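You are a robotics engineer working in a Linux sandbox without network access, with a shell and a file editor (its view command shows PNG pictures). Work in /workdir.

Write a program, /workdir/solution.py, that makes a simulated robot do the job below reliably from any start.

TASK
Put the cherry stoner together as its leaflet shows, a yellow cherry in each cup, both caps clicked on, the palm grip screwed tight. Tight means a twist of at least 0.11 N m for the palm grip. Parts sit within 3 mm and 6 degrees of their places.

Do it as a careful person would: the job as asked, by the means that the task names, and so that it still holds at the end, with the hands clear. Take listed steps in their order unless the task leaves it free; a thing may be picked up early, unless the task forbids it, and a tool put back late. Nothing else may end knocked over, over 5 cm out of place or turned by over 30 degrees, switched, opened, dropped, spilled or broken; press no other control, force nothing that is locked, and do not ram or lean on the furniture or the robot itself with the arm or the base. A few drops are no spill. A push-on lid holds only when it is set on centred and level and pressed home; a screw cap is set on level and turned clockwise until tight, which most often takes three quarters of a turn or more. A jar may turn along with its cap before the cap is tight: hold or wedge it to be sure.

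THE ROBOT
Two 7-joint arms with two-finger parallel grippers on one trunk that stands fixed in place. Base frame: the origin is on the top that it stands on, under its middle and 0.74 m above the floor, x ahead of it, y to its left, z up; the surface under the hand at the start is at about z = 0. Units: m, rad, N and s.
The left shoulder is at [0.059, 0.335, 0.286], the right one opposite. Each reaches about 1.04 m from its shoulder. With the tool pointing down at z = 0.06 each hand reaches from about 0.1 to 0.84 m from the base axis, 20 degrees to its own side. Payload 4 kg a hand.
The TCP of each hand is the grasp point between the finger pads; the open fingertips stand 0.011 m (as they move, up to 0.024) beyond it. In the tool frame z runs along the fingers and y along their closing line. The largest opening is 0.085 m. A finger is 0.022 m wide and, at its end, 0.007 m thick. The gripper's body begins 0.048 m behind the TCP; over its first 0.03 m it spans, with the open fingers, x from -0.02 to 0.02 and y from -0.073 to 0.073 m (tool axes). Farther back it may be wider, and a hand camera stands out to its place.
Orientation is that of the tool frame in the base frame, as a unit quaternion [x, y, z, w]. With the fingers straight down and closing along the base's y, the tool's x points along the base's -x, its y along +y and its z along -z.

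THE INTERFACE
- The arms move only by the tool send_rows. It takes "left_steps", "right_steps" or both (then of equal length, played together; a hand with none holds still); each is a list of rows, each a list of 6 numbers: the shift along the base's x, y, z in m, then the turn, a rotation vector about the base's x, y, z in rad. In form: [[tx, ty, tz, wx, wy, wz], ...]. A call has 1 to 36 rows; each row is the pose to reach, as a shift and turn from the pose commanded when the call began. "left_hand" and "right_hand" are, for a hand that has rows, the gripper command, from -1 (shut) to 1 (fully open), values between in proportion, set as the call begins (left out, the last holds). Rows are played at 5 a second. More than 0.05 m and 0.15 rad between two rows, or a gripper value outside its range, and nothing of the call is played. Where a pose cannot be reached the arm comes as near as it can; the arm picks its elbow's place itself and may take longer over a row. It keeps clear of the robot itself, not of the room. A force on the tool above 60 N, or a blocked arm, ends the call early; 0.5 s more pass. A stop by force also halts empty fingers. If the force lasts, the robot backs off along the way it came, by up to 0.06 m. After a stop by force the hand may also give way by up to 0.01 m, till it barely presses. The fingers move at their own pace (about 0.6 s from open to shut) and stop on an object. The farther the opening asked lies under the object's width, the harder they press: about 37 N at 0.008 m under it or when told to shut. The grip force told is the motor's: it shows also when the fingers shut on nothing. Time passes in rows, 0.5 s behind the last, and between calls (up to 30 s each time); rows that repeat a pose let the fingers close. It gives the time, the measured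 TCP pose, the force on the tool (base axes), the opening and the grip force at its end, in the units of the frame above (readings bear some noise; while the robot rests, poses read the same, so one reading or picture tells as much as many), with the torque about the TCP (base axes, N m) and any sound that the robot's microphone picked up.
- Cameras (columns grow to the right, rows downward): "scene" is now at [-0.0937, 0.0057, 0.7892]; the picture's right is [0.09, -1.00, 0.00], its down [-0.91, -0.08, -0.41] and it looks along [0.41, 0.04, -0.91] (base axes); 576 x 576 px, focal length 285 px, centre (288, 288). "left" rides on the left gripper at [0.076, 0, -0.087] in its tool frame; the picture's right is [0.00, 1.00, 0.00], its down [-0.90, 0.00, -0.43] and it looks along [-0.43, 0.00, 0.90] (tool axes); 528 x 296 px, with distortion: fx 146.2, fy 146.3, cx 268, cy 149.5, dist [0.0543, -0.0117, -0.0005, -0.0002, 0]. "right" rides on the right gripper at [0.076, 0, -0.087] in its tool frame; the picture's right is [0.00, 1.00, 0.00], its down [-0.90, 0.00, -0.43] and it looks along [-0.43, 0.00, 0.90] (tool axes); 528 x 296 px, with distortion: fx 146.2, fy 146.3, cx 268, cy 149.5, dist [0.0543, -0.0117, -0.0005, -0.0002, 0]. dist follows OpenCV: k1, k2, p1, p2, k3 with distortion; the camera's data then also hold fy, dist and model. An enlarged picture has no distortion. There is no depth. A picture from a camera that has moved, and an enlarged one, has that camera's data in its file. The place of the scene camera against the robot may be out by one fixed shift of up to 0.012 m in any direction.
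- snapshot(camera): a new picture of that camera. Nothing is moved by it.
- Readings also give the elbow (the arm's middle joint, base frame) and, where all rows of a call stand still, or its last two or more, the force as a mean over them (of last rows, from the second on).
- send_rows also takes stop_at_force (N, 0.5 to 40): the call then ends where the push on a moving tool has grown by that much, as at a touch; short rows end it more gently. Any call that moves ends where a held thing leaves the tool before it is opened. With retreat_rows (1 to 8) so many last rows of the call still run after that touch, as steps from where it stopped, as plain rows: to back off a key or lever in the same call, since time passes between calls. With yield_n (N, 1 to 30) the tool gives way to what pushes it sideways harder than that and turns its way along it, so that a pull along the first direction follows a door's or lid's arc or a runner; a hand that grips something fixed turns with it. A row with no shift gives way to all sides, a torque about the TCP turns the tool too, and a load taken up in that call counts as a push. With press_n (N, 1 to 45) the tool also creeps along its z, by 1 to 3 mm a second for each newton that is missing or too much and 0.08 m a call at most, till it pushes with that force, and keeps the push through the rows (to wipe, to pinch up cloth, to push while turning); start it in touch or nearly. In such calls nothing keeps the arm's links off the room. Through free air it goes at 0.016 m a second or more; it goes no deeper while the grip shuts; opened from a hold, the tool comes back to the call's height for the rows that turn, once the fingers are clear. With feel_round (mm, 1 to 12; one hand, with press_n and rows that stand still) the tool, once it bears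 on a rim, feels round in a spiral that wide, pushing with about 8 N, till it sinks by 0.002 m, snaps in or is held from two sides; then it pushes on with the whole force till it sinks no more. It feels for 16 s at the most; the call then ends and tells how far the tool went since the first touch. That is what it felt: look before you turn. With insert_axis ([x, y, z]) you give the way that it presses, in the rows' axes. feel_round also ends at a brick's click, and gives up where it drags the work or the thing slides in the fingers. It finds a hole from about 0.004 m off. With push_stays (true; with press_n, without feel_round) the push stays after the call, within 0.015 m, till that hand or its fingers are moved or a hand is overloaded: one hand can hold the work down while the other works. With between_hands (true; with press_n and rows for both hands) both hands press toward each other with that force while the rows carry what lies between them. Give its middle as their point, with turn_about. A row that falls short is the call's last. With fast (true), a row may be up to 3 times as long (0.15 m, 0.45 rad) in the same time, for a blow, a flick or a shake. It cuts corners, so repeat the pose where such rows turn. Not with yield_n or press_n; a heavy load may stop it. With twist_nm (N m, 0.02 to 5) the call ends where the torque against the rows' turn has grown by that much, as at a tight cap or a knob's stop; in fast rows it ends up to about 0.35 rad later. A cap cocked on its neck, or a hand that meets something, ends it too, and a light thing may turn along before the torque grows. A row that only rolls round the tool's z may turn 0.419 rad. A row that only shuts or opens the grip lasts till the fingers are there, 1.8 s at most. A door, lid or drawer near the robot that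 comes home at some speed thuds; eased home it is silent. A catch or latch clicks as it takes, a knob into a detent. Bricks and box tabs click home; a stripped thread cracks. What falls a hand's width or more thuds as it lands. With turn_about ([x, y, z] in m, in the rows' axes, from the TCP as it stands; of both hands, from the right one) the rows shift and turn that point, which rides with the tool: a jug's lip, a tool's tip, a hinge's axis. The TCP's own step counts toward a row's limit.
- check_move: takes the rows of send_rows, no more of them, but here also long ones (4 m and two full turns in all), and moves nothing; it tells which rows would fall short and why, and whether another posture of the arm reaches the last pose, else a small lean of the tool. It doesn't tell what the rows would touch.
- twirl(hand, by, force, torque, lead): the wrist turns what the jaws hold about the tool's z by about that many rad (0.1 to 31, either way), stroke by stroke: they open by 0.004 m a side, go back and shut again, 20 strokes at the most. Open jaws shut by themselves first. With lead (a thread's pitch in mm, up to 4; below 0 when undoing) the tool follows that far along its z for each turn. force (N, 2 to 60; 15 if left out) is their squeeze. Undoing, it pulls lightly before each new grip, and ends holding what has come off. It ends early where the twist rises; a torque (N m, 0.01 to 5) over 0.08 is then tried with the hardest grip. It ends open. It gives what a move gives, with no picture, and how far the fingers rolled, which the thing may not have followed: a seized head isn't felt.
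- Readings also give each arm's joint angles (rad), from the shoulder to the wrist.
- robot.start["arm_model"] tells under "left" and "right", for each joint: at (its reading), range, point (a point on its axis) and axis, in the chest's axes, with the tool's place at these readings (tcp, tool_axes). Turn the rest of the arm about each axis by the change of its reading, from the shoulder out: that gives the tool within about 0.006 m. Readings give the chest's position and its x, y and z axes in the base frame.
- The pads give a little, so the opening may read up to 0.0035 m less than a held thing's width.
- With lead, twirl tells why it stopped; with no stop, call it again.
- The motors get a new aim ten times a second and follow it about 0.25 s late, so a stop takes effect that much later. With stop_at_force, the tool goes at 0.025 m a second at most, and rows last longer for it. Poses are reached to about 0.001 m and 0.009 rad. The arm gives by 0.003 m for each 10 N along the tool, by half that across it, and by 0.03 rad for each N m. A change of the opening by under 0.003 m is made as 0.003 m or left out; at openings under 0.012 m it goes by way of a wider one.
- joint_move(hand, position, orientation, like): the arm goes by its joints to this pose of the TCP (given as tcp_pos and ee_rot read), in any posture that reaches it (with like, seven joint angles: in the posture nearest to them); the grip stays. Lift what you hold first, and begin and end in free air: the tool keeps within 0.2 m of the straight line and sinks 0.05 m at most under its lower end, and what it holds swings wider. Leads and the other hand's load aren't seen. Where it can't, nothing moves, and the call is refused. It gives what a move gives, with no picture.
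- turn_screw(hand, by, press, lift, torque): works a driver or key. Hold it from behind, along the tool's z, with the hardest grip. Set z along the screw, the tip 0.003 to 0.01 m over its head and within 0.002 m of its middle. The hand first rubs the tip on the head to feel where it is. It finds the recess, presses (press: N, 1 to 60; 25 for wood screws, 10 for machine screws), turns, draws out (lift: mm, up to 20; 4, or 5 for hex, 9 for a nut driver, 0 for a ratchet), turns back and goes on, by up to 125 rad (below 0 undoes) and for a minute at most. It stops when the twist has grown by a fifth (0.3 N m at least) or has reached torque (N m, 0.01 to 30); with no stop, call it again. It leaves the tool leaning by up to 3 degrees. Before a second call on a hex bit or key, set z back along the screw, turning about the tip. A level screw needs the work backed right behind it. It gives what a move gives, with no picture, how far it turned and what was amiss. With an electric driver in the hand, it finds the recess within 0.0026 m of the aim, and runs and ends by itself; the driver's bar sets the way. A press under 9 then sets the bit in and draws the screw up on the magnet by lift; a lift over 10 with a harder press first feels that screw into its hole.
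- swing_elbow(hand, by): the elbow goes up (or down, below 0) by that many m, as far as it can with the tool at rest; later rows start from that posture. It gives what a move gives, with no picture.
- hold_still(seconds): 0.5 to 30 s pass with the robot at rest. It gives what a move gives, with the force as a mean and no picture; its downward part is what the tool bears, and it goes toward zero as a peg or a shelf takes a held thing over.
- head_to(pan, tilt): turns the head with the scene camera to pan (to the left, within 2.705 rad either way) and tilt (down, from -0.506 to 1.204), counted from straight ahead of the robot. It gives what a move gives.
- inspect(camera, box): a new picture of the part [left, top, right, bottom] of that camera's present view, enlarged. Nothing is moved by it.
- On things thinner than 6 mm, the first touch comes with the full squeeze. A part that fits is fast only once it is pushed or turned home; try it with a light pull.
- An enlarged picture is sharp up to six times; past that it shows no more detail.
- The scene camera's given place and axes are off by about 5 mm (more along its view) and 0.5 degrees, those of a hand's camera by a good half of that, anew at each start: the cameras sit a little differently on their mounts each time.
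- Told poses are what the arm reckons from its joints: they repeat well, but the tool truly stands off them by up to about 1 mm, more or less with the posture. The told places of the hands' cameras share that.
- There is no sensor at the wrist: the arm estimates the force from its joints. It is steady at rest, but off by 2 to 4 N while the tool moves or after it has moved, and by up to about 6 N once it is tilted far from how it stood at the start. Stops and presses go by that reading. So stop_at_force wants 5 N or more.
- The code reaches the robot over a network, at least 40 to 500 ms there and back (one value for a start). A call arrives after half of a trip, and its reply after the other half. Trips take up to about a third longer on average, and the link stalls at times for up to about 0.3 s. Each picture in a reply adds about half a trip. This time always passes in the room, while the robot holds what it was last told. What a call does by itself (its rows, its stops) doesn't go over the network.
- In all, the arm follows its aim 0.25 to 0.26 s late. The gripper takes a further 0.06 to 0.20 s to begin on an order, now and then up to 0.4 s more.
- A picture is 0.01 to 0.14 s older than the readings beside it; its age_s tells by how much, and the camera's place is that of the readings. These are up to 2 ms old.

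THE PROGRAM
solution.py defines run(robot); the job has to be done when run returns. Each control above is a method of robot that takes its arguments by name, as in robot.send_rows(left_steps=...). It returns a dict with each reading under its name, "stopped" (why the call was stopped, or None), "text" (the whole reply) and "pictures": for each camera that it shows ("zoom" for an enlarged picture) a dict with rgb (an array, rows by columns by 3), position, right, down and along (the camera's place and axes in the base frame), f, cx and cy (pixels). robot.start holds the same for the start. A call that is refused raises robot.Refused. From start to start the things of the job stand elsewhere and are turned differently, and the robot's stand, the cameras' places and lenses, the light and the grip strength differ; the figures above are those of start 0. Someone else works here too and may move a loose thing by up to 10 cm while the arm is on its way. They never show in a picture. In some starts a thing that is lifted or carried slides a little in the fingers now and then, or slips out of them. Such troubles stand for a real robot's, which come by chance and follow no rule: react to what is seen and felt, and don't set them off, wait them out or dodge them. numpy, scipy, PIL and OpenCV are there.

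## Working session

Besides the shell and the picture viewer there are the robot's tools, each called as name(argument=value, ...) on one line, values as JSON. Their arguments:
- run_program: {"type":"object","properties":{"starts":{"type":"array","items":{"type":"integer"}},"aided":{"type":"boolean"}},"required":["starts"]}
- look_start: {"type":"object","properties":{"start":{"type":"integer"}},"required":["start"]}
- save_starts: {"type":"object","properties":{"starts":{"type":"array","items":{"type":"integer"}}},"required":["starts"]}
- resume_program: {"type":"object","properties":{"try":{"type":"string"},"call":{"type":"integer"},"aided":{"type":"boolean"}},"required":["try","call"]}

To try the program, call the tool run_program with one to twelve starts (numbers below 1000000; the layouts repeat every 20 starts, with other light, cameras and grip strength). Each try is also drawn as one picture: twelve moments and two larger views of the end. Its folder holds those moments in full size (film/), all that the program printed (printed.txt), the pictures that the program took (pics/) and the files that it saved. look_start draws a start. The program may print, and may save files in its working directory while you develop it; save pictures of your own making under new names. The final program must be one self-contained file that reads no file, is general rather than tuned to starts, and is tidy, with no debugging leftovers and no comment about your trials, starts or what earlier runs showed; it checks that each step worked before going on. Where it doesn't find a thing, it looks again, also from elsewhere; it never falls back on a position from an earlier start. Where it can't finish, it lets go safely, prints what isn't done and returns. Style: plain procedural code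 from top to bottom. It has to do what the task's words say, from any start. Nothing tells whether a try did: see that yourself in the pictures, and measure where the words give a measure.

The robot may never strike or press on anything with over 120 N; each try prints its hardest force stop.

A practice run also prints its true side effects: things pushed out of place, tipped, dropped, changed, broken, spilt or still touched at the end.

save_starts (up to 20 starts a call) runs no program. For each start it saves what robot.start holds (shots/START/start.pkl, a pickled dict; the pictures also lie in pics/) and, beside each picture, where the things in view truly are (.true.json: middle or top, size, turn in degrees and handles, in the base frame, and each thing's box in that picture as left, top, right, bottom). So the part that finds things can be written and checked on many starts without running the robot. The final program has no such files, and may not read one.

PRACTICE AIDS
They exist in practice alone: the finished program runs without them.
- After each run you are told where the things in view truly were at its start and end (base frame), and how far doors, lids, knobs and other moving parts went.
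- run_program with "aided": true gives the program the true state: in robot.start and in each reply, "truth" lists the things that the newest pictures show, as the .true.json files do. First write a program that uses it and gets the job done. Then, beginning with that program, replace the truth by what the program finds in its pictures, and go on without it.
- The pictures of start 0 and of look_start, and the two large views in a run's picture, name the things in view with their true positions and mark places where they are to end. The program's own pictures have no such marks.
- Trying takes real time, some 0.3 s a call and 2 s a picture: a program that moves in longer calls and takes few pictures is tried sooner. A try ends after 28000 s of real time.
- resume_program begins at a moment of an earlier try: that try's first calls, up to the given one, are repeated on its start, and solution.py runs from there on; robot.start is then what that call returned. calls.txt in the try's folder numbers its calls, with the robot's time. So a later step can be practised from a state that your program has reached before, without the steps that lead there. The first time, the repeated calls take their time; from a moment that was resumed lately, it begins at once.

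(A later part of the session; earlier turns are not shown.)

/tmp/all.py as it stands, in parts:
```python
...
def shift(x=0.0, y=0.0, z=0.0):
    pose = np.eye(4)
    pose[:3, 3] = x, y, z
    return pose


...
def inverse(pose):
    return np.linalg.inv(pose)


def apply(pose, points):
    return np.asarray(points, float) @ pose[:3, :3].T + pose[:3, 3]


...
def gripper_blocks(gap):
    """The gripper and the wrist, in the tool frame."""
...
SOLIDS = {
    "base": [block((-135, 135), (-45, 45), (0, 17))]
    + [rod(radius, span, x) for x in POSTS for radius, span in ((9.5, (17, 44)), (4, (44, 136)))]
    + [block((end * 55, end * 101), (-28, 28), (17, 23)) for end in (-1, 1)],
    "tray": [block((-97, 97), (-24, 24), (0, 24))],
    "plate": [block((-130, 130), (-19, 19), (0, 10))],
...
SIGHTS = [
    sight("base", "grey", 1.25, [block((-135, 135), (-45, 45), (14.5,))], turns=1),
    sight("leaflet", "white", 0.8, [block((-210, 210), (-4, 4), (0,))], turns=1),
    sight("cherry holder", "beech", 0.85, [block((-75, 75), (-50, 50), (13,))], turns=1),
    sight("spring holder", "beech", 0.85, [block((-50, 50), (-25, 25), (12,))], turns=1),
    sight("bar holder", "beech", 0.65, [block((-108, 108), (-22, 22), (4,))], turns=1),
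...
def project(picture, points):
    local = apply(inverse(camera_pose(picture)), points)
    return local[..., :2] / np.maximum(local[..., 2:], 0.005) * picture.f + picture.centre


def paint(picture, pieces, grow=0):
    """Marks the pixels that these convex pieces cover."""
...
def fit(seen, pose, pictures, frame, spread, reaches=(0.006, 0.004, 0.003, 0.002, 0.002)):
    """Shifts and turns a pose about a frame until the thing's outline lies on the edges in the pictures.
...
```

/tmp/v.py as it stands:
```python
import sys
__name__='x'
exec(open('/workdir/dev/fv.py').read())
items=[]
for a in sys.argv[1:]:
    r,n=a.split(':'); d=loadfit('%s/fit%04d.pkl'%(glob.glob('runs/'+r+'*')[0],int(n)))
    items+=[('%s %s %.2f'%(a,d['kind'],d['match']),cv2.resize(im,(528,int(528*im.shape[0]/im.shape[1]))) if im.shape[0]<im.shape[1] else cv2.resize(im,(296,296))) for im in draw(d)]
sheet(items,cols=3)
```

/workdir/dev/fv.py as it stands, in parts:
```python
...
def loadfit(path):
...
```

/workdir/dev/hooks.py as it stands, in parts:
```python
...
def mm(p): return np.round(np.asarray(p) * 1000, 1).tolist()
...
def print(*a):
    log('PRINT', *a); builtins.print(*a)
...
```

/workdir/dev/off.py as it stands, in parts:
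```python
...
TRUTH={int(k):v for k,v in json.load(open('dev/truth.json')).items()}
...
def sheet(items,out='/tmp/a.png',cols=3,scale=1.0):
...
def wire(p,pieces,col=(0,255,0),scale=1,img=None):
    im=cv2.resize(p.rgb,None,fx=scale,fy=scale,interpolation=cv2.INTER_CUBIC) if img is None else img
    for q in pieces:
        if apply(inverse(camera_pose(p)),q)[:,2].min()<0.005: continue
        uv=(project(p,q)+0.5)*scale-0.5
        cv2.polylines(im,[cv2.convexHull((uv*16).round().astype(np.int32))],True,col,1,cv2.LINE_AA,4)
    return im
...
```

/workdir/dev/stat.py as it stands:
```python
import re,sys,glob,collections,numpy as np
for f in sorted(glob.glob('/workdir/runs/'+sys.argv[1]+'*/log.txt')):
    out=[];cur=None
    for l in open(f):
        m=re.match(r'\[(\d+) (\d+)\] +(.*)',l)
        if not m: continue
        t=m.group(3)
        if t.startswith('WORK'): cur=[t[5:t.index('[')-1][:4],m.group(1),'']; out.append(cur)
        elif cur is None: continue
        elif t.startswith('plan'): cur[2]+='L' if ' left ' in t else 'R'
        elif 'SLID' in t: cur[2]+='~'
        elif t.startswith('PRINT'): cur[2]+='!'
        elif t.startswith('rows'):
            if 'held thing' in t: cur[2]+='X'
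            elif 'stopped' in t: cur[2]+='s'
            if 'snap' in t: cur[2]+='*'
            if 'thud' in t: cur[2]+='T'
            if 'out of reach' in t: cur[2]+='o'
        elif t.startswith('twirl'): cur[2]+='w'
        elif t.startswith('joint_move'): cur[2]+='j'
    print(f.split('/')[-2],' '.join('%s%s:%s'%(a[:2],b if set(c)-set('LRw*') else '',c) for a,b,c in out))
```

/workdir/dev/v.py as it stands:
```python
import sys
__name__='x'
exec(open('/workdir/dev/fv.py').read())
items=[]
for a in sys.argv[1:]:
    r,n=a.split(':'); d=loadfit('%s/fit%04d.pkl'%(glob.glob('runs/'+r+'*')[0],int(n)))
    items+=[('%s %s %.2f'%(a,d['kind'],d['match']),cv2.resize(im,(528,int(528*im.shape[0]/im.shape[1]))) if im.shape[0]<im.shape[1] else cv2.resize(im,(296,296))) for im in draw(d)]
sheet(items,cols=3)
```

```bash
cd /workdir && grep -n "cherry" runs/019_start44/log.txt | cut -c1-220 | head -60
```

```text
18:[48 36] stock missing [] mounted 0 26.4s clutter 88 [('base', [356, -21, 0], 1.75), ('tray', [446, 245, 0], 1.66), ('plate', [240, -27, 0], 1.82), ('leaflet', [553, -27, 0], 1.19), ('bar', [104, 75, 12], 1.32), ('cher
45:[105 115] stock missing [] mounted 0 25.2s clutter 99 [('base', [356, -21, 0], 1.74), ('tray', [510, 299, 0], 1.63), ('plate', [240, -27, 0], 1.82), ('leaflet', [553, -25, 0], 1.2), ('bar', [104, 75, 12], 1.32), ('che
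91:[169 220] WORK cherry [-80.0, 0.0, 51.0]
92:[169 220]  plan cherry left cost 0.41 (0, 0, 0) gap 42.0 from [505.2, 139.1, 0.0] to [357.0, -101.0, 80.5]
95:[172 231]   confirm cherry match 0.82 moved [0.3, 0.9, 0.0] turned [-0.0, -0.0, 0.0] (1 pics to #120)
97:[174 234]   confirm cherry match 0.76 moved [-0.1, 0.1, -0.0] turned [0.0, -0.0, -0.0] (1 pics to #121)
102:[179 246]   load  cherry match TRUE-belief [0.1, 0.2, 0.4] tilt 2 dyaw 26.0
105:[183 249]   load  cherry match TRUE-belief [-0.1, -0.2, -0.6] tilt 2 dyaw 26.0
110:[188 257]   in_place True cherry match 0.86 moved [0.0, 0.3, 2.2] turned [-0.0, -0.0, -0.0] (2 pics to #125)
111:[188 257] WORK cherry [-48.0, 0.0, 51.0]
112:[188 257]  plan cherry left cost 0.58 (0, -12, 0) gap 42.0 from [592.8, 228.0, -0.0] to [356.9, -69.0, 80.5]
115:[191 270]   confirm cherry match 0.82 moved [0.1, -2.4, 0.0] turned [0.0, 0.0, 0.0] (1 pics to #126)
117:[193 273]   confirm cherry match 0.72 moved [-0.1, -0.1, -0.0] turned [0.0, 0.0, 0.0] (1 pics to #127)
122:[198 290]   load  cherry match TRUE-belief [0.3, -1.8, -0.8] tilt 12 dyaw -53.3
125:[202 292]   load  cherry match TRUE-belief [0.1, -2.4, -0.5] tilt 12 dyaw -53.3
131:[208 301]   in_place True cherry match 0.81 moved [-0.2, 0.5, 2.1] turned [-0.0, -0.0, -0.0] (2 pics to #131)
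132:[208 301] WORK cherry [-16.0, 0.0, 51.0]
133:[208 301]  plan cherry left cost 0.37 (0, 0, 0) gap 42.0 from [386.6, 313.5, -0.0] to [356.8, -37.0, 80.5]
136:[211 310]   confirm cherry match 0.82 moved [0.4, -1.0, 0.0] turned [0.0, 0.0, -0.0] (1 pics to #132)
138:[213 314]   confirm cherry match 0.82 moved [-0.2, 0.2, -0.0] turned [-0.0, 0.0, 0.0] (1 pics to #133)
143:[218 326]   load  cherry match TRUE-belief [0.2, -1.9, 0.3] tilt 2 dyaw -50.5
146:[222 328]   load  cherry match TRUE-belief [0.6, -2.1, 0.1] tilt 2 dyaw -50.5
151:[227 336]   in_place True cherry match 0.85 moved [0.3, 0.3, 1.8] turned [-0.0, 0.0, -0.0] (2 pics to #137)
152:[227 336] WORK cherry [16.0, 0.0, 51.0]
153:[227 336]  plan cherry left cost 0.56 (0, 12, 0) gap 42.0 from [343.6, 383.2, 0.0] to [356.7, -5.0, 80.5]
156:[230 346]   confirm cherry match 0.82 moved [0.1, 0.4, 0.0] turned [-0.0, 0.0, 0.0] (1 pics to #138)
158:[232 349]   confirm cherry match 0.82 moved [0.3, 0.0, -0.0] turned [-0.0, -0.0, 0.0] (1 pics to #139)
163:[237 361]   load  cherry match TRUE-belief [-0.9, 1.0, 3.2] tilt 12 dyaw -4.2
166:[241 364]   load  cherry match TRUE-belief [-0.1, 0.8, 2.9] tilt 12 dyaw -4.2
171:[246 372]   in_place True cherry match 0.85 moved [0.3, 0.1, 1.8] turned [-0.0, 0.0, 0.0] (2 pics to #143)
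172:[246 372] WORK cherry [48.0, 0.0, 51.0]
173:[246 372]  plan cherry left cost 1.45 (0, -45, 0) gap 42.0 from [151.6, 356.3, 0.0] to [356.2, 28.4, 82.0]
176:[249 384]   confirm cherry match 0.71 moved [-2.8, -1.1, 0.0] turned [-0.0, 0.0, 0.0] (1 pics to #144)
178:[251 387]   confirm cherry match 0.41 moved [-2.4, -1.1, 0.0] turned [-0.0, 0.0, -0.0] (1 pics to #145)
183:[256 400]   load  cherry match TRUE-belief [1.6, -3.8, 8.1] tilt 45 dyaw 7.8
186:[260 403]   load  cherry match TRUE-belief [1.4, -4.3, 7.6] tilt 45 dyaw 7.8
191:[265 411]   in_place True cherry match 0.81 moved [0.2, 0.5, 1.0] turned [-0.0, 0.0, -0.0] (2 pics to #149)
192:[265 411] WORK cherry [80.0, 0.0, 51.0]
193:[265 411]  plan cherry left cost 1.89 (0, -35, 0) gap 42.0 from [155.2, 124.6, -0.0] to [356.3, 59.7, 81.5]
196:[268 422]   confirm cherry match 0.78 moved [-1.9, -0.3, 0.0] turned [-0.0, 0.0, -0.0] (1 pics to #150)
198:[270 426]   confirm cherry match 0.67 moved [-3.0, -0.9, 0.0] turned [-0.0, 0.0, -0.0] (1 pics to #151)
203:[275 438]   load  cherry match TRUE-belief [1.2, -3.0, 2.1] tilt 35 dyaw -67.4
206:[279 441]   load  cherry match TRUE-belief [0.5, -3.4, 2.8] tilt 35 dyaw -67.4
211:[284 449]   in_place True cherry match 0.84 moved [0.4, 0.3, 1.6] turned [-0.0, 0.0, -0.0] (2 pics to #155)
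403:[528 923] FINAL [('tray', [0.357, -0.021, 0.029], 0), ('plate', [0.358, -0.021, 0.049], 0), ('cherry', [0.358, -0.069, 0.063], 20), ('cherry', [0.358, -0.005, 0.063], 24), ('cherry', [0.359, 0.059, 0.063], 50), ('che
```

```bash
cd /workdir && python3 dev/v.py 019_start44:249 019_start44:251 019_start44:268 019_start44:270 019_start44:230 019_start44:232 && sed -n 173,186p runs/019_start44/log.txt | cut -c1-200
```

```text
[246 372]  plan cherry left cost 1.45 (0, -45, 0) gap 42.0 from [151.6, 356.3, 0.0] to [356.2, 28.4, 82.0]
[247 378]    rows left 17 hand=-0.01 -> [210.7, 372.0, 190.3] gap 42.0 F [-1.6, 0.8, -2.8] sw -0.39 
[248 384]    rows left 3 stop=8.0 -> [211.2, 372.5, 75.4] gap 42.0 F [-1.8, 0.9, -0.3] sw -0.47 
[249 384]   confirm cherry match 0.71 moved [-2.8, -1.1, 0.0] turned [-0.0, 0.0, 0.0] (1 pics to #144)
[250 387]    rows left 3 stop=8.0 -> [160.9, 358.7, 26.3] gap 42.0 F [-1.1, 0.7, -1.8] sw -0.45 
[251 387]   confirm cherry match 0.41 moved [-2.4, -1.1, 0.0] turned [-0.0, 0.0, -0.0] (1 pics to #145)
[252 389]    rows left 1 hand=-0.55 -> [160.7, 358.6, 26.1] gap 22.0 F [-1.2, 0.8, -1.8] sw -0.45 
[253 393]    rows left 2 stop=15 -> [191.3, 366.7, 82.7] gap 22.0 F [-2.4, 0.7, -3.6] sw -0.46 
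[254 398]    rows left 19  -> [356.1, 27.2, 189.6] gap 22.0 F [-0.5, 0.6, 0.5] sw -0.11 
[255 400]    rows left 2 stop=8.0 -> [356.1, 27.9, 131.9] gap 22.0 F [0.1, 0.6, 1.3] sw -0.13 
[256 400]   load  cherry match TRUE-belief [1.6, -3.8, 8.1] tilt 45 dyaw 7.8
[258 400]   confirm base match 0.97 moved [-1.0, 0.4, -0.0] turned [-0.0, -0.0, 0.0] (2 pics to #147)
[259 403]    rows left 2 stop=8.0 -> [355.3, 28.4, 102.4] gap 22.0 F [0.0, 0.7, 0.9] sw -0.13 
[260 403]   load  cherry match TRUE-belief [1.4, -4.3, 7.6] tilt 45 dyaw 7.8
```

View /tmp/a.png

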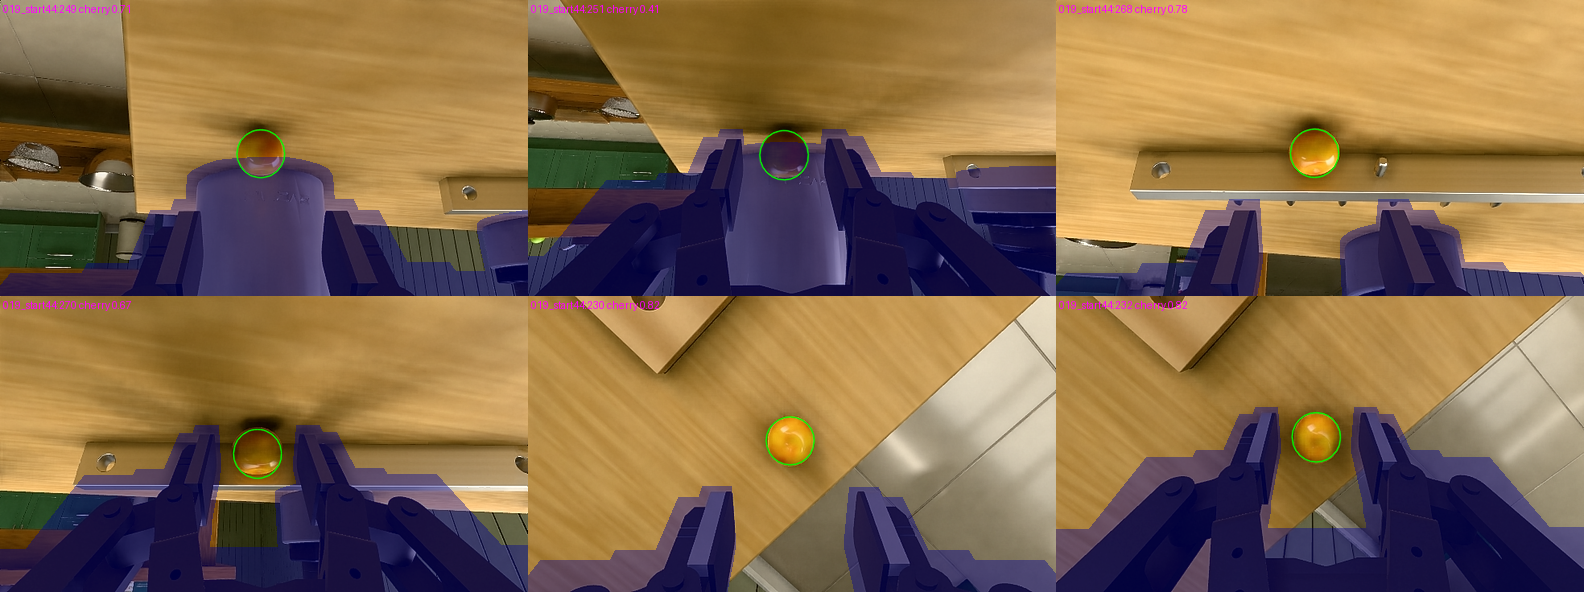

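```bash
cd /workdir && cat > /tmp/t.py <<'E'
__name__='x'
exec(open('/workdir/dev/fv.py').read())
print(sorted(TRUTH))
for t in TRUTH[24]:
    print(t['name'],t['centre'],t['size'],t['yaw'],t.get('tilt'))
for n in (249,251,268,270,230,232,211,213,191,193):
    d=loadfit('runs/019_start44/fit%04d.pkl'%n)
    p=d['pictures'][0]
    for sp in ([0.003,0.003,0,0,0,0],[0.003,0.003,0.001,0,0,0]):
        p.clear[:]|=~paint(p,[apply(d['tools']['left'],b) for b in gripper_blocks(0.042)],4)
        c=apply(d['before'],[0,0,.012])
        pose,m=fit(SIGHTS[d['seen']],d['before'],[p],shift(*c),sp)
        print(n,mm(c),mm(apply(pose,[0,0,.012])),round(m,2),'in tool',mm(apply(inverse(d['tools']['left'])@pose,[0,0,.012])))
E
python3 /tmp/t.py
```

```text
[0, 1, 2, 3, 4, 5, 6, 7, 8, 9, 10, 11, 12, 13, 14, 15, 16, 17, 18, 19]Traceback (most recent call last):
  File "/tmp/t.py", line 4, in <module>
    for t in TRUTH[24]:
             ~~~~~^^^^
KeyError: 24
```

```bash
cd /workdir && sed -i 's/TRUTH\[24\]/TRUTH[4]/' /tmp/t.py && python3 /tmp/t.py
```

```text
[0, 1, 2, 3, 4, 5, 6, 7, 8, 9, 10, 11, 12, 13, 14, 15, 16, 17, 18, 19]
stone tray [0.448, 0.245, 0.012] [0.194, 0.048, 0.024] -90.0 0
cup plate [0.242, -0.026, 0.005] [0.26, 0.038, 0.01] -90.0 0
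yellow cherry [0.594, 0.227, 0.012] [0.024, 0.024, 0.024] -143.0 0
yellow cherry [0.346, 0.383, 0.012] [0.024, 0.024, 0.024] -139.0 0
yellow cherry [0.158, 0.126, 0.012] [0.024, 0.024, 0.024] -48.0 0
yellow cherry [0.506, 0.139, 0.012] [0.024, 0.024, 0.024] 41.0 0
yellow cherry [0.155, 0.357, 0.012] [0.024, 0.024, 0.024] -159.0 0
yellow cherry [0.389, 0.313, 0.012] [0.024, 0.024, 0.024] -50.0 0
return spring [0.495, -0.166, 0.028] [0.014, 0.014, 0.056] 120.0 0
return spring [0.284, -0.308, 0.028] [0.014, 0.014, 0.056] -42.0 0
punch bar [0.132, 0.083, 0.012] [0.26, 0.024, 0.054] 104.0 90
post cap [0.186, -0.182, 0.01] [0.018, 0.018, 0.02] -114.0 0
post cap [0.177, -0.118, 0.01] [0.018, 0.018, 0.02] -174.0 0
palm grip [0.583, -0.362, 0.017] [0.04, 0.04, 0.034] 114.0 0
stoner base [0.358, -0.02, 0.068] [0.27, 0.09, 0.136] -90.0 0
punch bar holder [0.473, -0.02, 0.023] [0.22, 0.044, 0.046] -90.0 0
blue chive pot [0.438, -0.535, 0.057] [0.056, 0.056, 0.114] -90.0 0
orange basil pot [0.388, -0.445, 0.046] [0.056, 0.056, 0.092] -90.0 0
spring holder [0.428, -0.27, 0.016] [0.1, 0.05, 0.032] -90.0 0
cherry holder [0.318, 0.24, 0.007] [0.15, 0.1, 0.013] -90.0 0
249 [151.6, 356.3, 12.0] [149.1, 355.2, 12.0] 0.82 in tool [-0.8, 0.6, 90.4]
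249 [151.6, 356.3, 12.0] [149.8, 355.5, 12.3] 0.82 in tool [-0.5, 0.6, 89.6]
251 [148.8, 355.2, 12.0] [147.0, 354.4, 12.0] 0.64 in tool [-0.2, 0.6, 20.4]
251 [148.8, 355.2, 12.0] [147.1, 354.4, 12.0] 0.65 in tool [-0.1, 0.6, 20.3]
268 [155.2, 124.6, 12.0] [153.3, 124.4, 12.0] 0.78 in tool [-0.5, 0.1, 89.2]
268 [155.2, 124.6, 12.0] [153.8, 124.5, 12.4] 0.78 in tool [-0.3, 0.1, 88.6]
270 [153.3, 124.4, 12.0] [150.3, 123.5, 12.0] 0.67 in tool [-1.9, 0.1, 20.1]
270 [153.3, 124.4, 12.0] [151.9, 124.0, 12.7] 0.67 in tool [-0.9, 0.1, 18.6]
230 [343.6, 383.2, 12.0] [343.6, 383.6, 12.0] 0.82 in tool [0.1, 0.8, 87.0]
230 [343.6, 383.2, 12.0] [343.6, 383.6, 12.0] 0.82 in tool [0.1, 0.8, 86.9]
232 [343.6, 383.6, 12.0] [343.9, 383.6, 12.0] 0.82 in tool [-0.8, 0.1, 16.9]
232 [343.6, 383.6, 12.0] [343.9, 383.6, 12.0] 0.82 in tool [-0.8, 0.1, 16.9]
211 [386.6, 313.5, 12.0] [387.0, 312.5, 12.0] 0.82 in tool [0.6, 1.1, 87.6]
211 [386.6, 313.5, 12.0] [387.0, 312.5, 12.0] 0.82 in tool [0.7, 1.1, 87.6]
213 [387.0, 312.5, 12.0] [386.8, 312.7, 12.0] 0.82 in tool [0.2, -0.5, 17.9]
213 [387.0, 312.5, 12.0] [386.7, 312.7, 11.9] 0.82 in tool [0.1, -0.5, 18.0]
191 [592.8, 228.0, 12.0] [592.9, 225.7, 12.0] 0.82 in tool [-2.2, 0.6, 87.9]
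191 [592.8, 228.0, 12.0] [592.9, 225.8, 12.2] 0.82 in tool [-2.1, 0.6, 87.7]
193 [592.9, 225.7, 12.0] [592.8, 225.6, 12.0] 0.72 in tool [-0.2, 0.1, 16.8]
193 [592.9, 225.7, 12.0] [592.8, 225.4, 11.8] 0.72 in tool [-0.4, 0.1, 17.1]
```

```bash
cd /workdir && python3 dev/stat.py 019 && awk '/WORK cap/,0' runs/019_start44/log.txt | grep -v "feel to" | cut -c1-170 | head -90
```

```text
019_start41 tr:L pl:R pl:R ch:L ch:R ch:R ch:R ch:R ch:R sp:R sp:L sp:L sp295:Lss ba:L ca:L* ca393:Ls* pa414:Lswww
019_start42 tr48:ojL pl78:R! pl:R ch:L ch:L ch:L ch:R ch:L ch:R sp:L sp317:L~s ba354:R! pl475:!
019_start43 tr48:L! tr:L pl:R pl:R ch:L ch:R ch:R ch:R ch:R ch:R sp:R sp:R ba347:R~~ ca:R* ca401:L! ca468:Lss* pa506:Lswww
019_start44 tr48:L! tr:L pl:R ch:L ch:L ch:L ch:L ch:L ch:L sp:R sp:L ba:L ca:L* ca410:Lssssssss* pa:Rwww
019_start45 tr48:L~ pl79:Roj pl:R ch:R ch:L ch:L ch:R ch:L ch:R sp:L sp:L ba:L ca:R* ca:L* pa370:LXT! pa467:! pa553:!
019_start50 tr:L pl:R pl:R ch:L ch:L ch:R ch:R ch:L ch:L sp:R sp:L ba:L ca:R* ca:R* pa376:Lswww
019_start56 tr:L pl:L pl:L ch:L ch:L ch:R ch:R ch:R ch:L sp:R sp:R ba:L ca:R* ca:L* pa:L pa399:Rwwwj
019_start58 tr:R pl:L pl:L pl:L ch:L ch:L ch:L ch:L ch:R ch:R sp:L sp:R ba:R ca361:R~* ca:R* pa:Rwww
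[388 612] WORK cap [-116.0, 0.0, 123.0]
[388 612]  plan cap left cost 0.56 (0, 0, 0) gap 36.0 from [176.9, -119.1, -0.0] to [357.1, -137.0, 152.9]
[389 618]    rows right 21 hand=1.0 -> [444.4, -600.5, 330.0] gap 84.7 F [1.2, -0.2, 2.2]  
[390 626]    rows left 32 hand=-0.15 -> [176.7, -118.7, 114.4] gap 35.7 F [0.4, 0.7, -0.3]  
[391 627]    rows left 1 stop=8.0 -> [176.6, -119.1, 99.1] gap 35.7 F [-0.6, 0.3, 0.9]  
[392 627]   confirm cap match 0.65 moved [0.2, 2.3, -0.0] turned [-0.0, -0.0, 0.0] (1 pics to #206)
[393 631]    rows left 3 stop=8.0 -> [176.9, -116.8, 29.6] gap 35.7 F [0.9, 0.0, 0.6]  
[394 631]   confirm cap match 0.79 moved [-0.2, 0.1, -0.0] turned [-0.0, -0.0, 0.0] (1 pics to #207)
[395 632]    rows left 1 hand=-1.0 -> [177.0, -116.7, 29.8] gap 17.8 F [1.0, 0.0, 0.6]  
[396 636]    rows left 2 stop=15 -> [176.8, -116.9, 100.1] gap 17.8 F [0.1, 0.0, -1.6]  
[397 643]    rows left 33  -> [357.8, -136.4, 202.3] gap 17.5 F [-1.3, -0.8, 0.7] sw -0.28 
[400 643]   load  cap match 0.65 moved [-1.6, -0.2, -0.4] turned [-0.0, 0.1, 0.0] (2 pics to #209) TRUE-belief [-0.6, -0.7, 0.3] tilt 0 dyaw 53.5
[402 643]   confirm base match 0.97 moved [-1.5, 1.3, 0.0] turned [0.0, -0.0, 0.1] (2 pics to #211)
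[403 646]    rows left 2 stop=8.0 -> [356.6, -135.7, 174.7] gap 17.5 F [0.1, -0.2, 2.0] sw -0.27 
[406 646]   load  cap match 0.59 moved [-1.3, -0.1, -0.7] turned [-0.0, 0.1, 0.0] (2 pics to #213) TRUE-belief [-1.4, -0.4, -0.1] tilt 0 dyaw 53.7
[407 650]    rows left 13 stop=6.0 -> [358.4, -135.1, 155.7] gap 17.5 F [2.9, 0.1, 3.0] sw -0.27 
[408 651]    rows left 1 stop=18 -> [358.9, -135.3, 152.0] gap 17.5 F [6.9, 2.6, 9.8] sw -0.27 {'heard': 'snap'}
[409 653]    rows left 1 hand=-0.36 -> [358.9, -135.2, 151.9] gap 26.9 F [0.8, 0.7, 1.3] sw -0.27 
[410 656]    rows left 2 stop=8.0 -> [353.3, -136.1, 216.1] gap 26.9 F [0.6, -0.2, -2.0] sw -0.26 
[410 656] WORK cap [116.0, 0.0, 123.0]
[410 656]  plan cap left cost 0.29 (0, 0, 0) gap 36.0 from [185.7, -184.0, -0.0] to [356.3, 95.0, 152.9]
[411 662]    rows left 27 hand=-0.15 -> [186.0, -184.1, 99.9] gap 35.7 F [0.8, 1.0, 0.9]  
[412 662]   confirm cap match 0.67 moved [-0.9, 2.2, -0.0] turned [0.0, -0.0, 0.0] (1 pics to #214)
[413 666]    rows left 3 stop=8.0 -> [184.3, -181.6, 29.6] gap 35.7 F [0.1, -0.8, 1.6]  
[414 666]   confirm cap match 0.71 moved [-0.1, 0.3, -0.0] turned [0.0, -0.0, 0.0] (1 pics to #215)
[415 668]    rows left 1 hand=-1.0 -> [184.8, -181.7, 30.1] gap 17.5 F [0.0, -0.5, 0.9]  
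[416 671]    rows left 2 stop=15 -> [184.6, -181.7, 99.8] gap 17.5 F [-0.3, 0.4, -1.2]  
[417 677]    rows left 27  -> [356.7, 94.7, 202.9] gap 17.5 F [-0.3, 0.1, 0.0] sw -0.13 
[420 677]   load  cap match 0.68 moved [-2.6, -0.2, -0.2] turned [0.0, 0.1, 0.0] (2 pics to #217) TRUE-belief [-1.2, -0.7, 0.7] tilt 1 dyaw 67.1
[422 677]   confirm base match 0.97 moved [-1.2, -0.2, 0.0] turned [-0.0, -0.0, 0.0] (2 pics to #219)
[423 680]    rows left 2 stop=8.0 -> [355.7, 94.6, 174.5] gap 17.5 F [0.7, 0.6, 0.9] sw -0.14 
[426 680]   load  cap match 0.47 moved [-1.7, -0.1, -1.1] turned [-0.0, 0.0, 0.0] (2 pics to #221) TRUE-belief [-1.2, -0.6, 0.1] tilt 1 dyaw 66.5
[427 683]    rows left 13 stop=6.0 -> [355.7, 94.1, 165.8] gap 17.5 F [-0.2, 1.4, 2.3] sw -0.16 {'stopped': 'stopped in r..: the force on the tool changed ', 'stopped in 
[428 684]    rows left 1 stop=15 -> [355.8, 95.3, 178.3] gap 17.5 F [0.9, 0.9, -0.6] sw -0.15 
[431 684]   load  cap match 0.68 moved [-2.5, -0.2, -0.8] turned [-0.0, 0.1, 0.0] (2 pics to #223) TRUE-belief [-1.3, -0.3, 0.3] tilt 1 dyaw 66.5
[432 686]    rows left 2 stop=8.0 -> [353.6, 94.8, 174.0] gap 17.5 F [0.9, 0.3, 1.5] sw -0.15 
[435 686]   load  cap match 0.68 moved [-2.7, -0.2, -0.7] turned [-0.0, 0.1, 0.0] (2 pics to #225) TRUE-belief [-2.1, -0.8, 0.6] tilt 1 dyaw 66.7
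[436 690]    rows left 13 stop=6.0 -> [354.0, 94.4, 165.7] gap 17.5 F [0.4, 0.7, 2.2] sw -0.15 {'stopped': 'stopped in r..: the force on the tool changed ', 'stopped in r
[437 691]    rows left 1 stop=15 -> [353.8, 94.6, 178.6] gap 17.5 F [0.5, -0.3, -1.4] sw -0.15 
[440 691]   load  cap match 0.68 moved [-2.5, -0.1, -0.7] turned [-0.0, 0.1, -0.0] (2 pics to #227) TRUE-belief [-1.3, -0.6, 0.0] tilt 1 dyaw 66.9
[441 692]    rows left 2 stop=8.0 -> [357.1, 95.1, 174.5] gap 17.5 F [0.4, 0.4, -0.6] sw -0.15 
[444 692]   load  cap match 0.52 moved [-1.9, -0.1, -0.8] turned [-0.0, 0.0, 0.0] (2 pics to #229) TRUE-belief [-1.6, -0.1, 0.1] tilt 1 dyaw 66.9
[445 696]    rows left 13 stop=6.0 -> [357.6, 94.3, 165.5] gap 17.5 F [0.3, 0.9, 1.3] sw -0.15 {'stopped': 'stopped in r..: the force on the tool changed ', 'stopped in r
[446 697]    rows left 1 stop=15 -> [357.0, 94.7, 178.7] gap 17.5 F [0.4, 0.9, -1.9] sw -0.15 
[449 697]   load  cap match 0.68 moved [-2.5, -0.2, -1.1] turned [-0.0, 0.1, -0.0] (2 pics to #231) TRUE-belief [-1.5, -0.7, -0.1] tilt 1 dyaw 66.9
[450 698]    rows left 2 stop=8.0 -> [355.9, 93.4, 174.0] gap 17.5 F [0.5, 0.7, 0.2] sw -0.15 
[453 698]   load  cap match 0.47 moved [-2.0, -0.1, -0.8] turned [-0.0, 0.0, 0.0] (2 pics to #233) TRUE-belief [-1.4, -0.4, 0.6] tilt 1 dyaw 66.9
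[454 702]    rows left 13 stop=6.0 -> [355.6, 93.0, 165.7] gap 17.5 F [0.2, 0.4, 1.5] sw -0.15 {'stopped': 'stopped in r..: the force on the tool changed ', 'stopped in r
[455 703]    rows left 1 stop=15 -> [355.5, 93.2, 178.8] gap 17.5 F [0.3, 0.3, -1.8] sw -0.14 
[458 703]   load  cap match 0.68 moved [-2.9, -0.2, -0.7] turned [-0.0, 0.1, -0.0] (2 pics to #235) TRUE-belief [-2.0, -0.2, -0.2] tilt 1 dyaw 66.9
[459 705]    rows left 2 stop=8.0 -> [355.6, 96.9, 174.2] gap 17.5 F [0.4, 0.0, 0.4] sw -0.15 
[462 705]   load  cap match 0.50 moved [-2.1, -0.1, -1.1] turned [-0.0, 0.1, -0.0] (2 pics to #237) TRUE-belief [-2.1, -0.9, 0.4] tilt 1 dyaw 66.9
[463 708]    rows left 13 stop=6.0 -> [356.1, 97.1, 165.8] gap 17.5 F [-0.2, 1.2, 0.6] sw -0.15 {'stopped': 'stopped in r..: the force on the tool changed ', 'stopped in 
[464 709]    rows left 1 stop=15 -> [355.9, 96.9, 178.8] gap 17.5 F [0.1, 1.3, -2.4] sw -0.14 
[467 709]   load  cap match 0.68 moved [-2.5, -0.2, -1.1] turned [-0.0, 0.1, -0.0] (2 pics to #239) TRUE-belief [-1.4, 0.1, -0.2] tilt 1 dyaw 66.9
[468 711]    rows left 2 stop=8.0 -> [355.2, 94.4, 174.0] gap 17.5 F [0.3, 0.9, -0.1] sw -0.14 
[471 711]   load  cap match 0.47 moved [-1.6, -0.1, -0.9] turned [-0.0, 0.0, 0.0] (2 pics to #241) TRUE-belief [-1.7, -0.4, 0.6] tilt 1 dyaw 66.9
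[472 714]    rows left 13 stop=6.0 -> [355.2, 94.6, 165.8] gap 17.5 F [0.4, 0.9, 1.7] sw -0.15 {'stopped': 'stopped in r..: the force on the tool changed ', 'stopped in r
[473 715]    rows left 1 stop=15 -> [355.0, 94.8, 178.4] gap 17.5 F [0.1, 0.1, -1.3] sw -0.14 
[476 715]   load  cap match 0.68 moved [-2.6, -0.2, -0.6] turned [-0.0, 0.1, -0.0] (2 pics to #243) TRUE-belief [-1.5, -0.8, 0.2] tilt 0 dyaw 66.9
[477 717]    rows left 2 stop=8.0 -> [355.4, 94.8, 174.6] gap 17.5 F [-0.5, -0.3, 0.9] sw -0.14 
[480 717]   load  cap match 0.64 moved [-1.7, 0.0, -0.9] turned [0.0, 0.1, 0.0] (2 pics to #245) TRUE-belief [-0.9, 0.0, 0.0] tilt 0 dyaw 66.5
[481 720]    rows left 13 stop=6.0 -> [356.0, 94.5, 165.6] gap 17.5 F [0.2, 0.3, 2.1] sw -0.14 {'stopped': 'stopped in r..: the force on the tool changed ', 'stopped in r
[482 721]    rows left 1 stop=15 -> [355.9, 94.9, 178.6] gap 17.5 F [-0.5, 0.8, -0.8] sw -0.14 
[485 721]   load  cap match 0.68 moved [-2.5, -0.2, -1.0] turned [0.0, 0.1, -0.0] (2 pics to #247) TRUE-belief [-1.4, -0.9, 0.0] tilt 0 dyaw 66.3
[486 723]    rows left 2 stop=8.0 -> [353.4, 93.2, 174.6] gap 17.5 F [0.4, 1.1, 1.1] sw -0.14 
[489 723]   load  cap match 0.69 moved [-2.6, -0.1, -1.0] turned [-0.0, 0.1, -0.0] (2 pics to #249) TRUE-belief [-0.9, -0.2, 0.0] tilt 0 dyaw 66.9
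[490 726]    rows left 13 stop=6.0 -> [353.2, 92.9, 165.7] gap 17.5 F [-0.2, 0.3, 2.4] sw -0.14 {'stopped': 'stopped in r..: the force on the tool changed ', 'stopped in 
[491 728]    rows left 1 stop=15 -> [353.0, 92.8, 178.4] gap 17.5 F [0.9, -0.2, -0.9] sw -0.14 
[494 728]   load  cap match 0.69 moved [-2.7, -0.1, -1.1] turned [-0.0, 0.1, -0.0] (2 pics to #251) TRUE-belief [-1.5, 0.2, 0.2] tilt 0 dyaw 67.0
[495 729]    rows left 2 stop=8.0 -> [357.9, 96.7, 174.2] gap 17.5 F [0.6, -0.2, 1.4] sw -0.14 
[498 729]   load  cap match 0.69 moved [-2.7, -0.1, -0.9] turned [-0.0, 0.1, -0.0] (2 pics to #253) TRUE-belief [-1.4, -0.7, 0.4] tilt 0 dyaw 66.9
[499 733]    rows left 13 stop=6.0 -> [359.4, 96.7, 156.7] gap 17.5 F [4.8, -0.8, 2.7] sw -0.15 
[500 734]    rows left 1 stop=18 -> [359.8, 96.5, 152.1] gap 17.5 F [4.0, 0.9, 15.8] sw -0.15 {'heard': 'snap'}
[501 736]    rows left 1 hand=-0.36 -> [359.7, 96.6, 151.9] gap 27.3 F [0.4, 0.2, 1.2] sw -0.14 
[502 739]    rows left 2 stop=8.0 -> [355.4, 97.1, 215.4] gap 27.3 F [-0.3, 0.7, 0.7] sw -0.11 
[502 739] WORK palm grip [0.0, 0.0, 122.0]
[502 739]  plan palm grip right cost 0.18 (0, 0, 0) gap 58.0 from [584.5, -362.7, 0.0] to [356.7, -21.0, 159.9]
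[503 744]    rows left 17 hand=1.0 -> [445.0, 600.3, 329.8] gap 84.7 F [0.3, 0.5, 1.1]  
[504 750]    rows right 24 hand=0.36 -> [583.8, -362.6, 107.6] gap 58.1 F [-0.1, 0.2, 2.1] sw -0.25 
[505 750]   confirm palm grip match 0.76 moved [-1.5, 0.1, 0.0] turned [0.0, -0.0, 0.0] (1 pics to #254)
[506 753]    rows right 3 stop=8.0 -> [582.2, -363.2, 38.2] gap 58.1 F [0.6, 0.0, 2.6] sw -0.24 
[507 753]   confirm palm grip match 0.75 moved [-0.1, 0.2, 0.0] turned [0.0, -0.0, 0.0] (1 pics to #255)
[508 755]    rows right 1 hand=-1.0 -> [582.3, -363.1, 38.0] gap 39.5 F [0.6, 0.1, 2.8] sw -0.24 
[509 759]    rows right 2 stop=15 -> [582.3, -363.1, 108.1] gap 39.5 F [0.6, -0.4, 2.1] sw -0.25 
[510 763]    rows right 16  -> [356.9, -21.1, 210.5] gap 39.5 F [1.5, -0.7, 2.4]  
[513 763]   load  palm grip match 0.74 moved [-0.1, -0.9, 1.0] turned [-0.0, 0.1, 0.0] (2 pics to #257) TRUE-belief [-0.3, 0.1, -0.3] tilt 0 dyaw 23.5
[515 763]   confirm base match 0.95 moved [-0.0, -0.9, -0.0] turned [-0.0, 0.0, -0.0] (2 pics to #259)
[516 766]    rows right 2 stop=8.0 -> [356.6, -22.4, 180.6] gap 39.5 F [0.7, 0.3, 1.5]  
[519 766]   load  palm grip match 0.69 moved [0.7, -0.5, 1.4] turned [-0.0, 0.1, -0.0] (2 pics to #261) TRUE-belief [1.0, 0.4, 0.6] tilt 0 dyaw 23.7
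```

```bash
cd /workdir && cat > /tmp/t.py <<'E'
__name__='x'
exec(open('/workdir/dev/fv.py').read())
items=[]
for n in (412,414,420,426,394,400):
    d=loadfit('runs/019_start44/fit%04d.pkl'%n); p=d['pictures'][0]
    im=cv2.resize(p.rgb,None,fx=4,fy=4,interpolation=cv2.INTER_CUBIC)
    wire(p,[apply(d['after'],f) for f in SOLIDS['cap']],(0,255,0),4,im)
    wire(p,[apply(d['before'],f) for f in SOLIDS['cap']],(0,0,255),4,im)
    c=project(p,apply(d['before'],[0,0,.01]))*4; x,y=c.astype(int)
    items.append((n,im[max(0,y-220):y+220,max(0,x-260):x+260]))
    print(n,mm(apply(inverse(d['tools']['left'])@d['after'],[0,0,.01])),p.f,p.rgb.shape)
sheet(items)
E
python3 /tmp/t.py
```

```text
412 [1.7, 2.7, 89.9] 389.9 (296, 528, 3)
414 [-0.3, 0.2, 19.6] 267.8 (296, 528, 3)Traceback (most recent call last):
  File "/tmp/t.py", line 5, in <module>
    d=loadfit('runs/019_start44/fit%04d.pkl'%n); p=d['pictures'][0]
  File "<string>", line 4, in loadfit
FileNotFoundError: [Errno 2] No such file or directory: 'runs/019_start44/fit0420.pkl'
```

View /tmp/a.png

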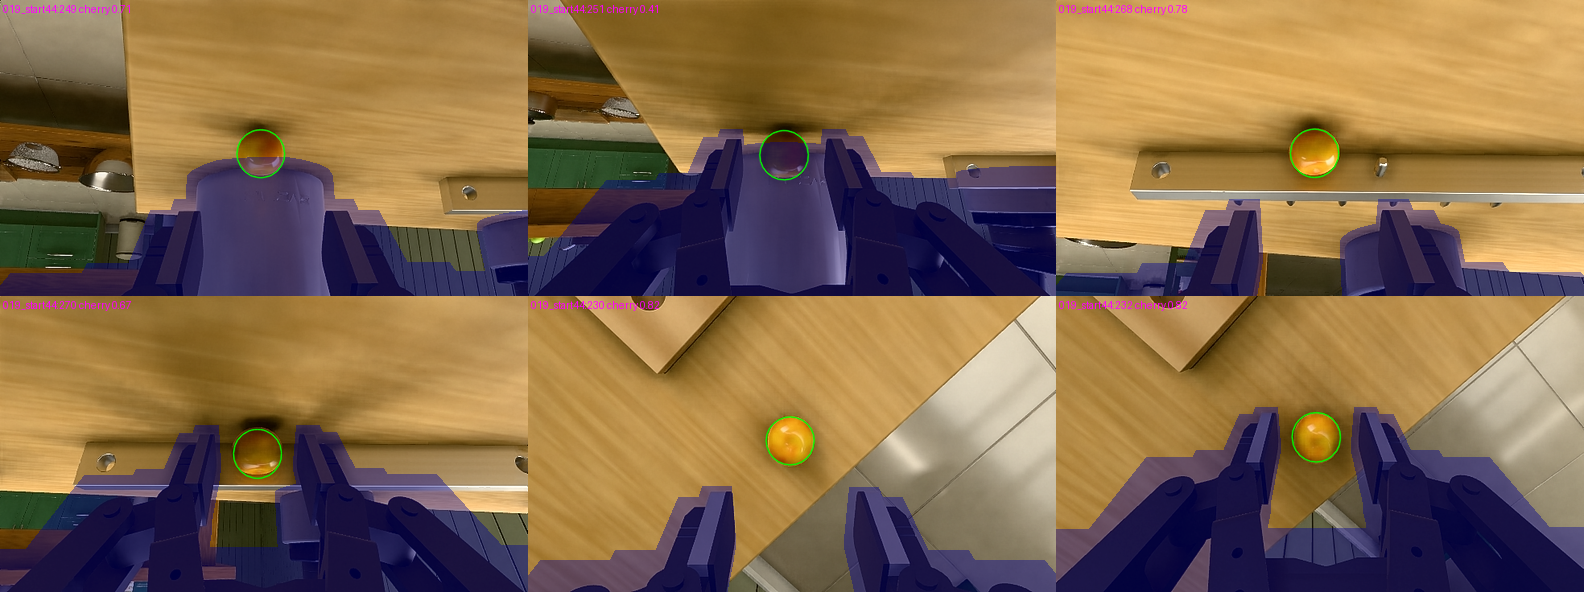

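```bash
cd /workdir && sed -i 's/(412,414,420,426,394,400)/(412,414,419,425,394,399)/' /tmp/t.py && python3 /tmp/t.py
```

```text
412 [1.7, 2.7, 89.9] 389.9 (296, 528, 3)
414 [-0.3, 0.2, 19.6] 267.8 (296, 528, 3)
419 [-3.1, 0.2, 19.8] 267.8 (296, 528, 3)
425 [-2.2, 0.1, 20.7] 267.8 (296, 528, 3)
394 [0.2, 0.0, 19.6] 267.8 (296, 528, 3)
399 [-1.7, 0.2, 20.0] 266.3 (296, 528, 3)
```

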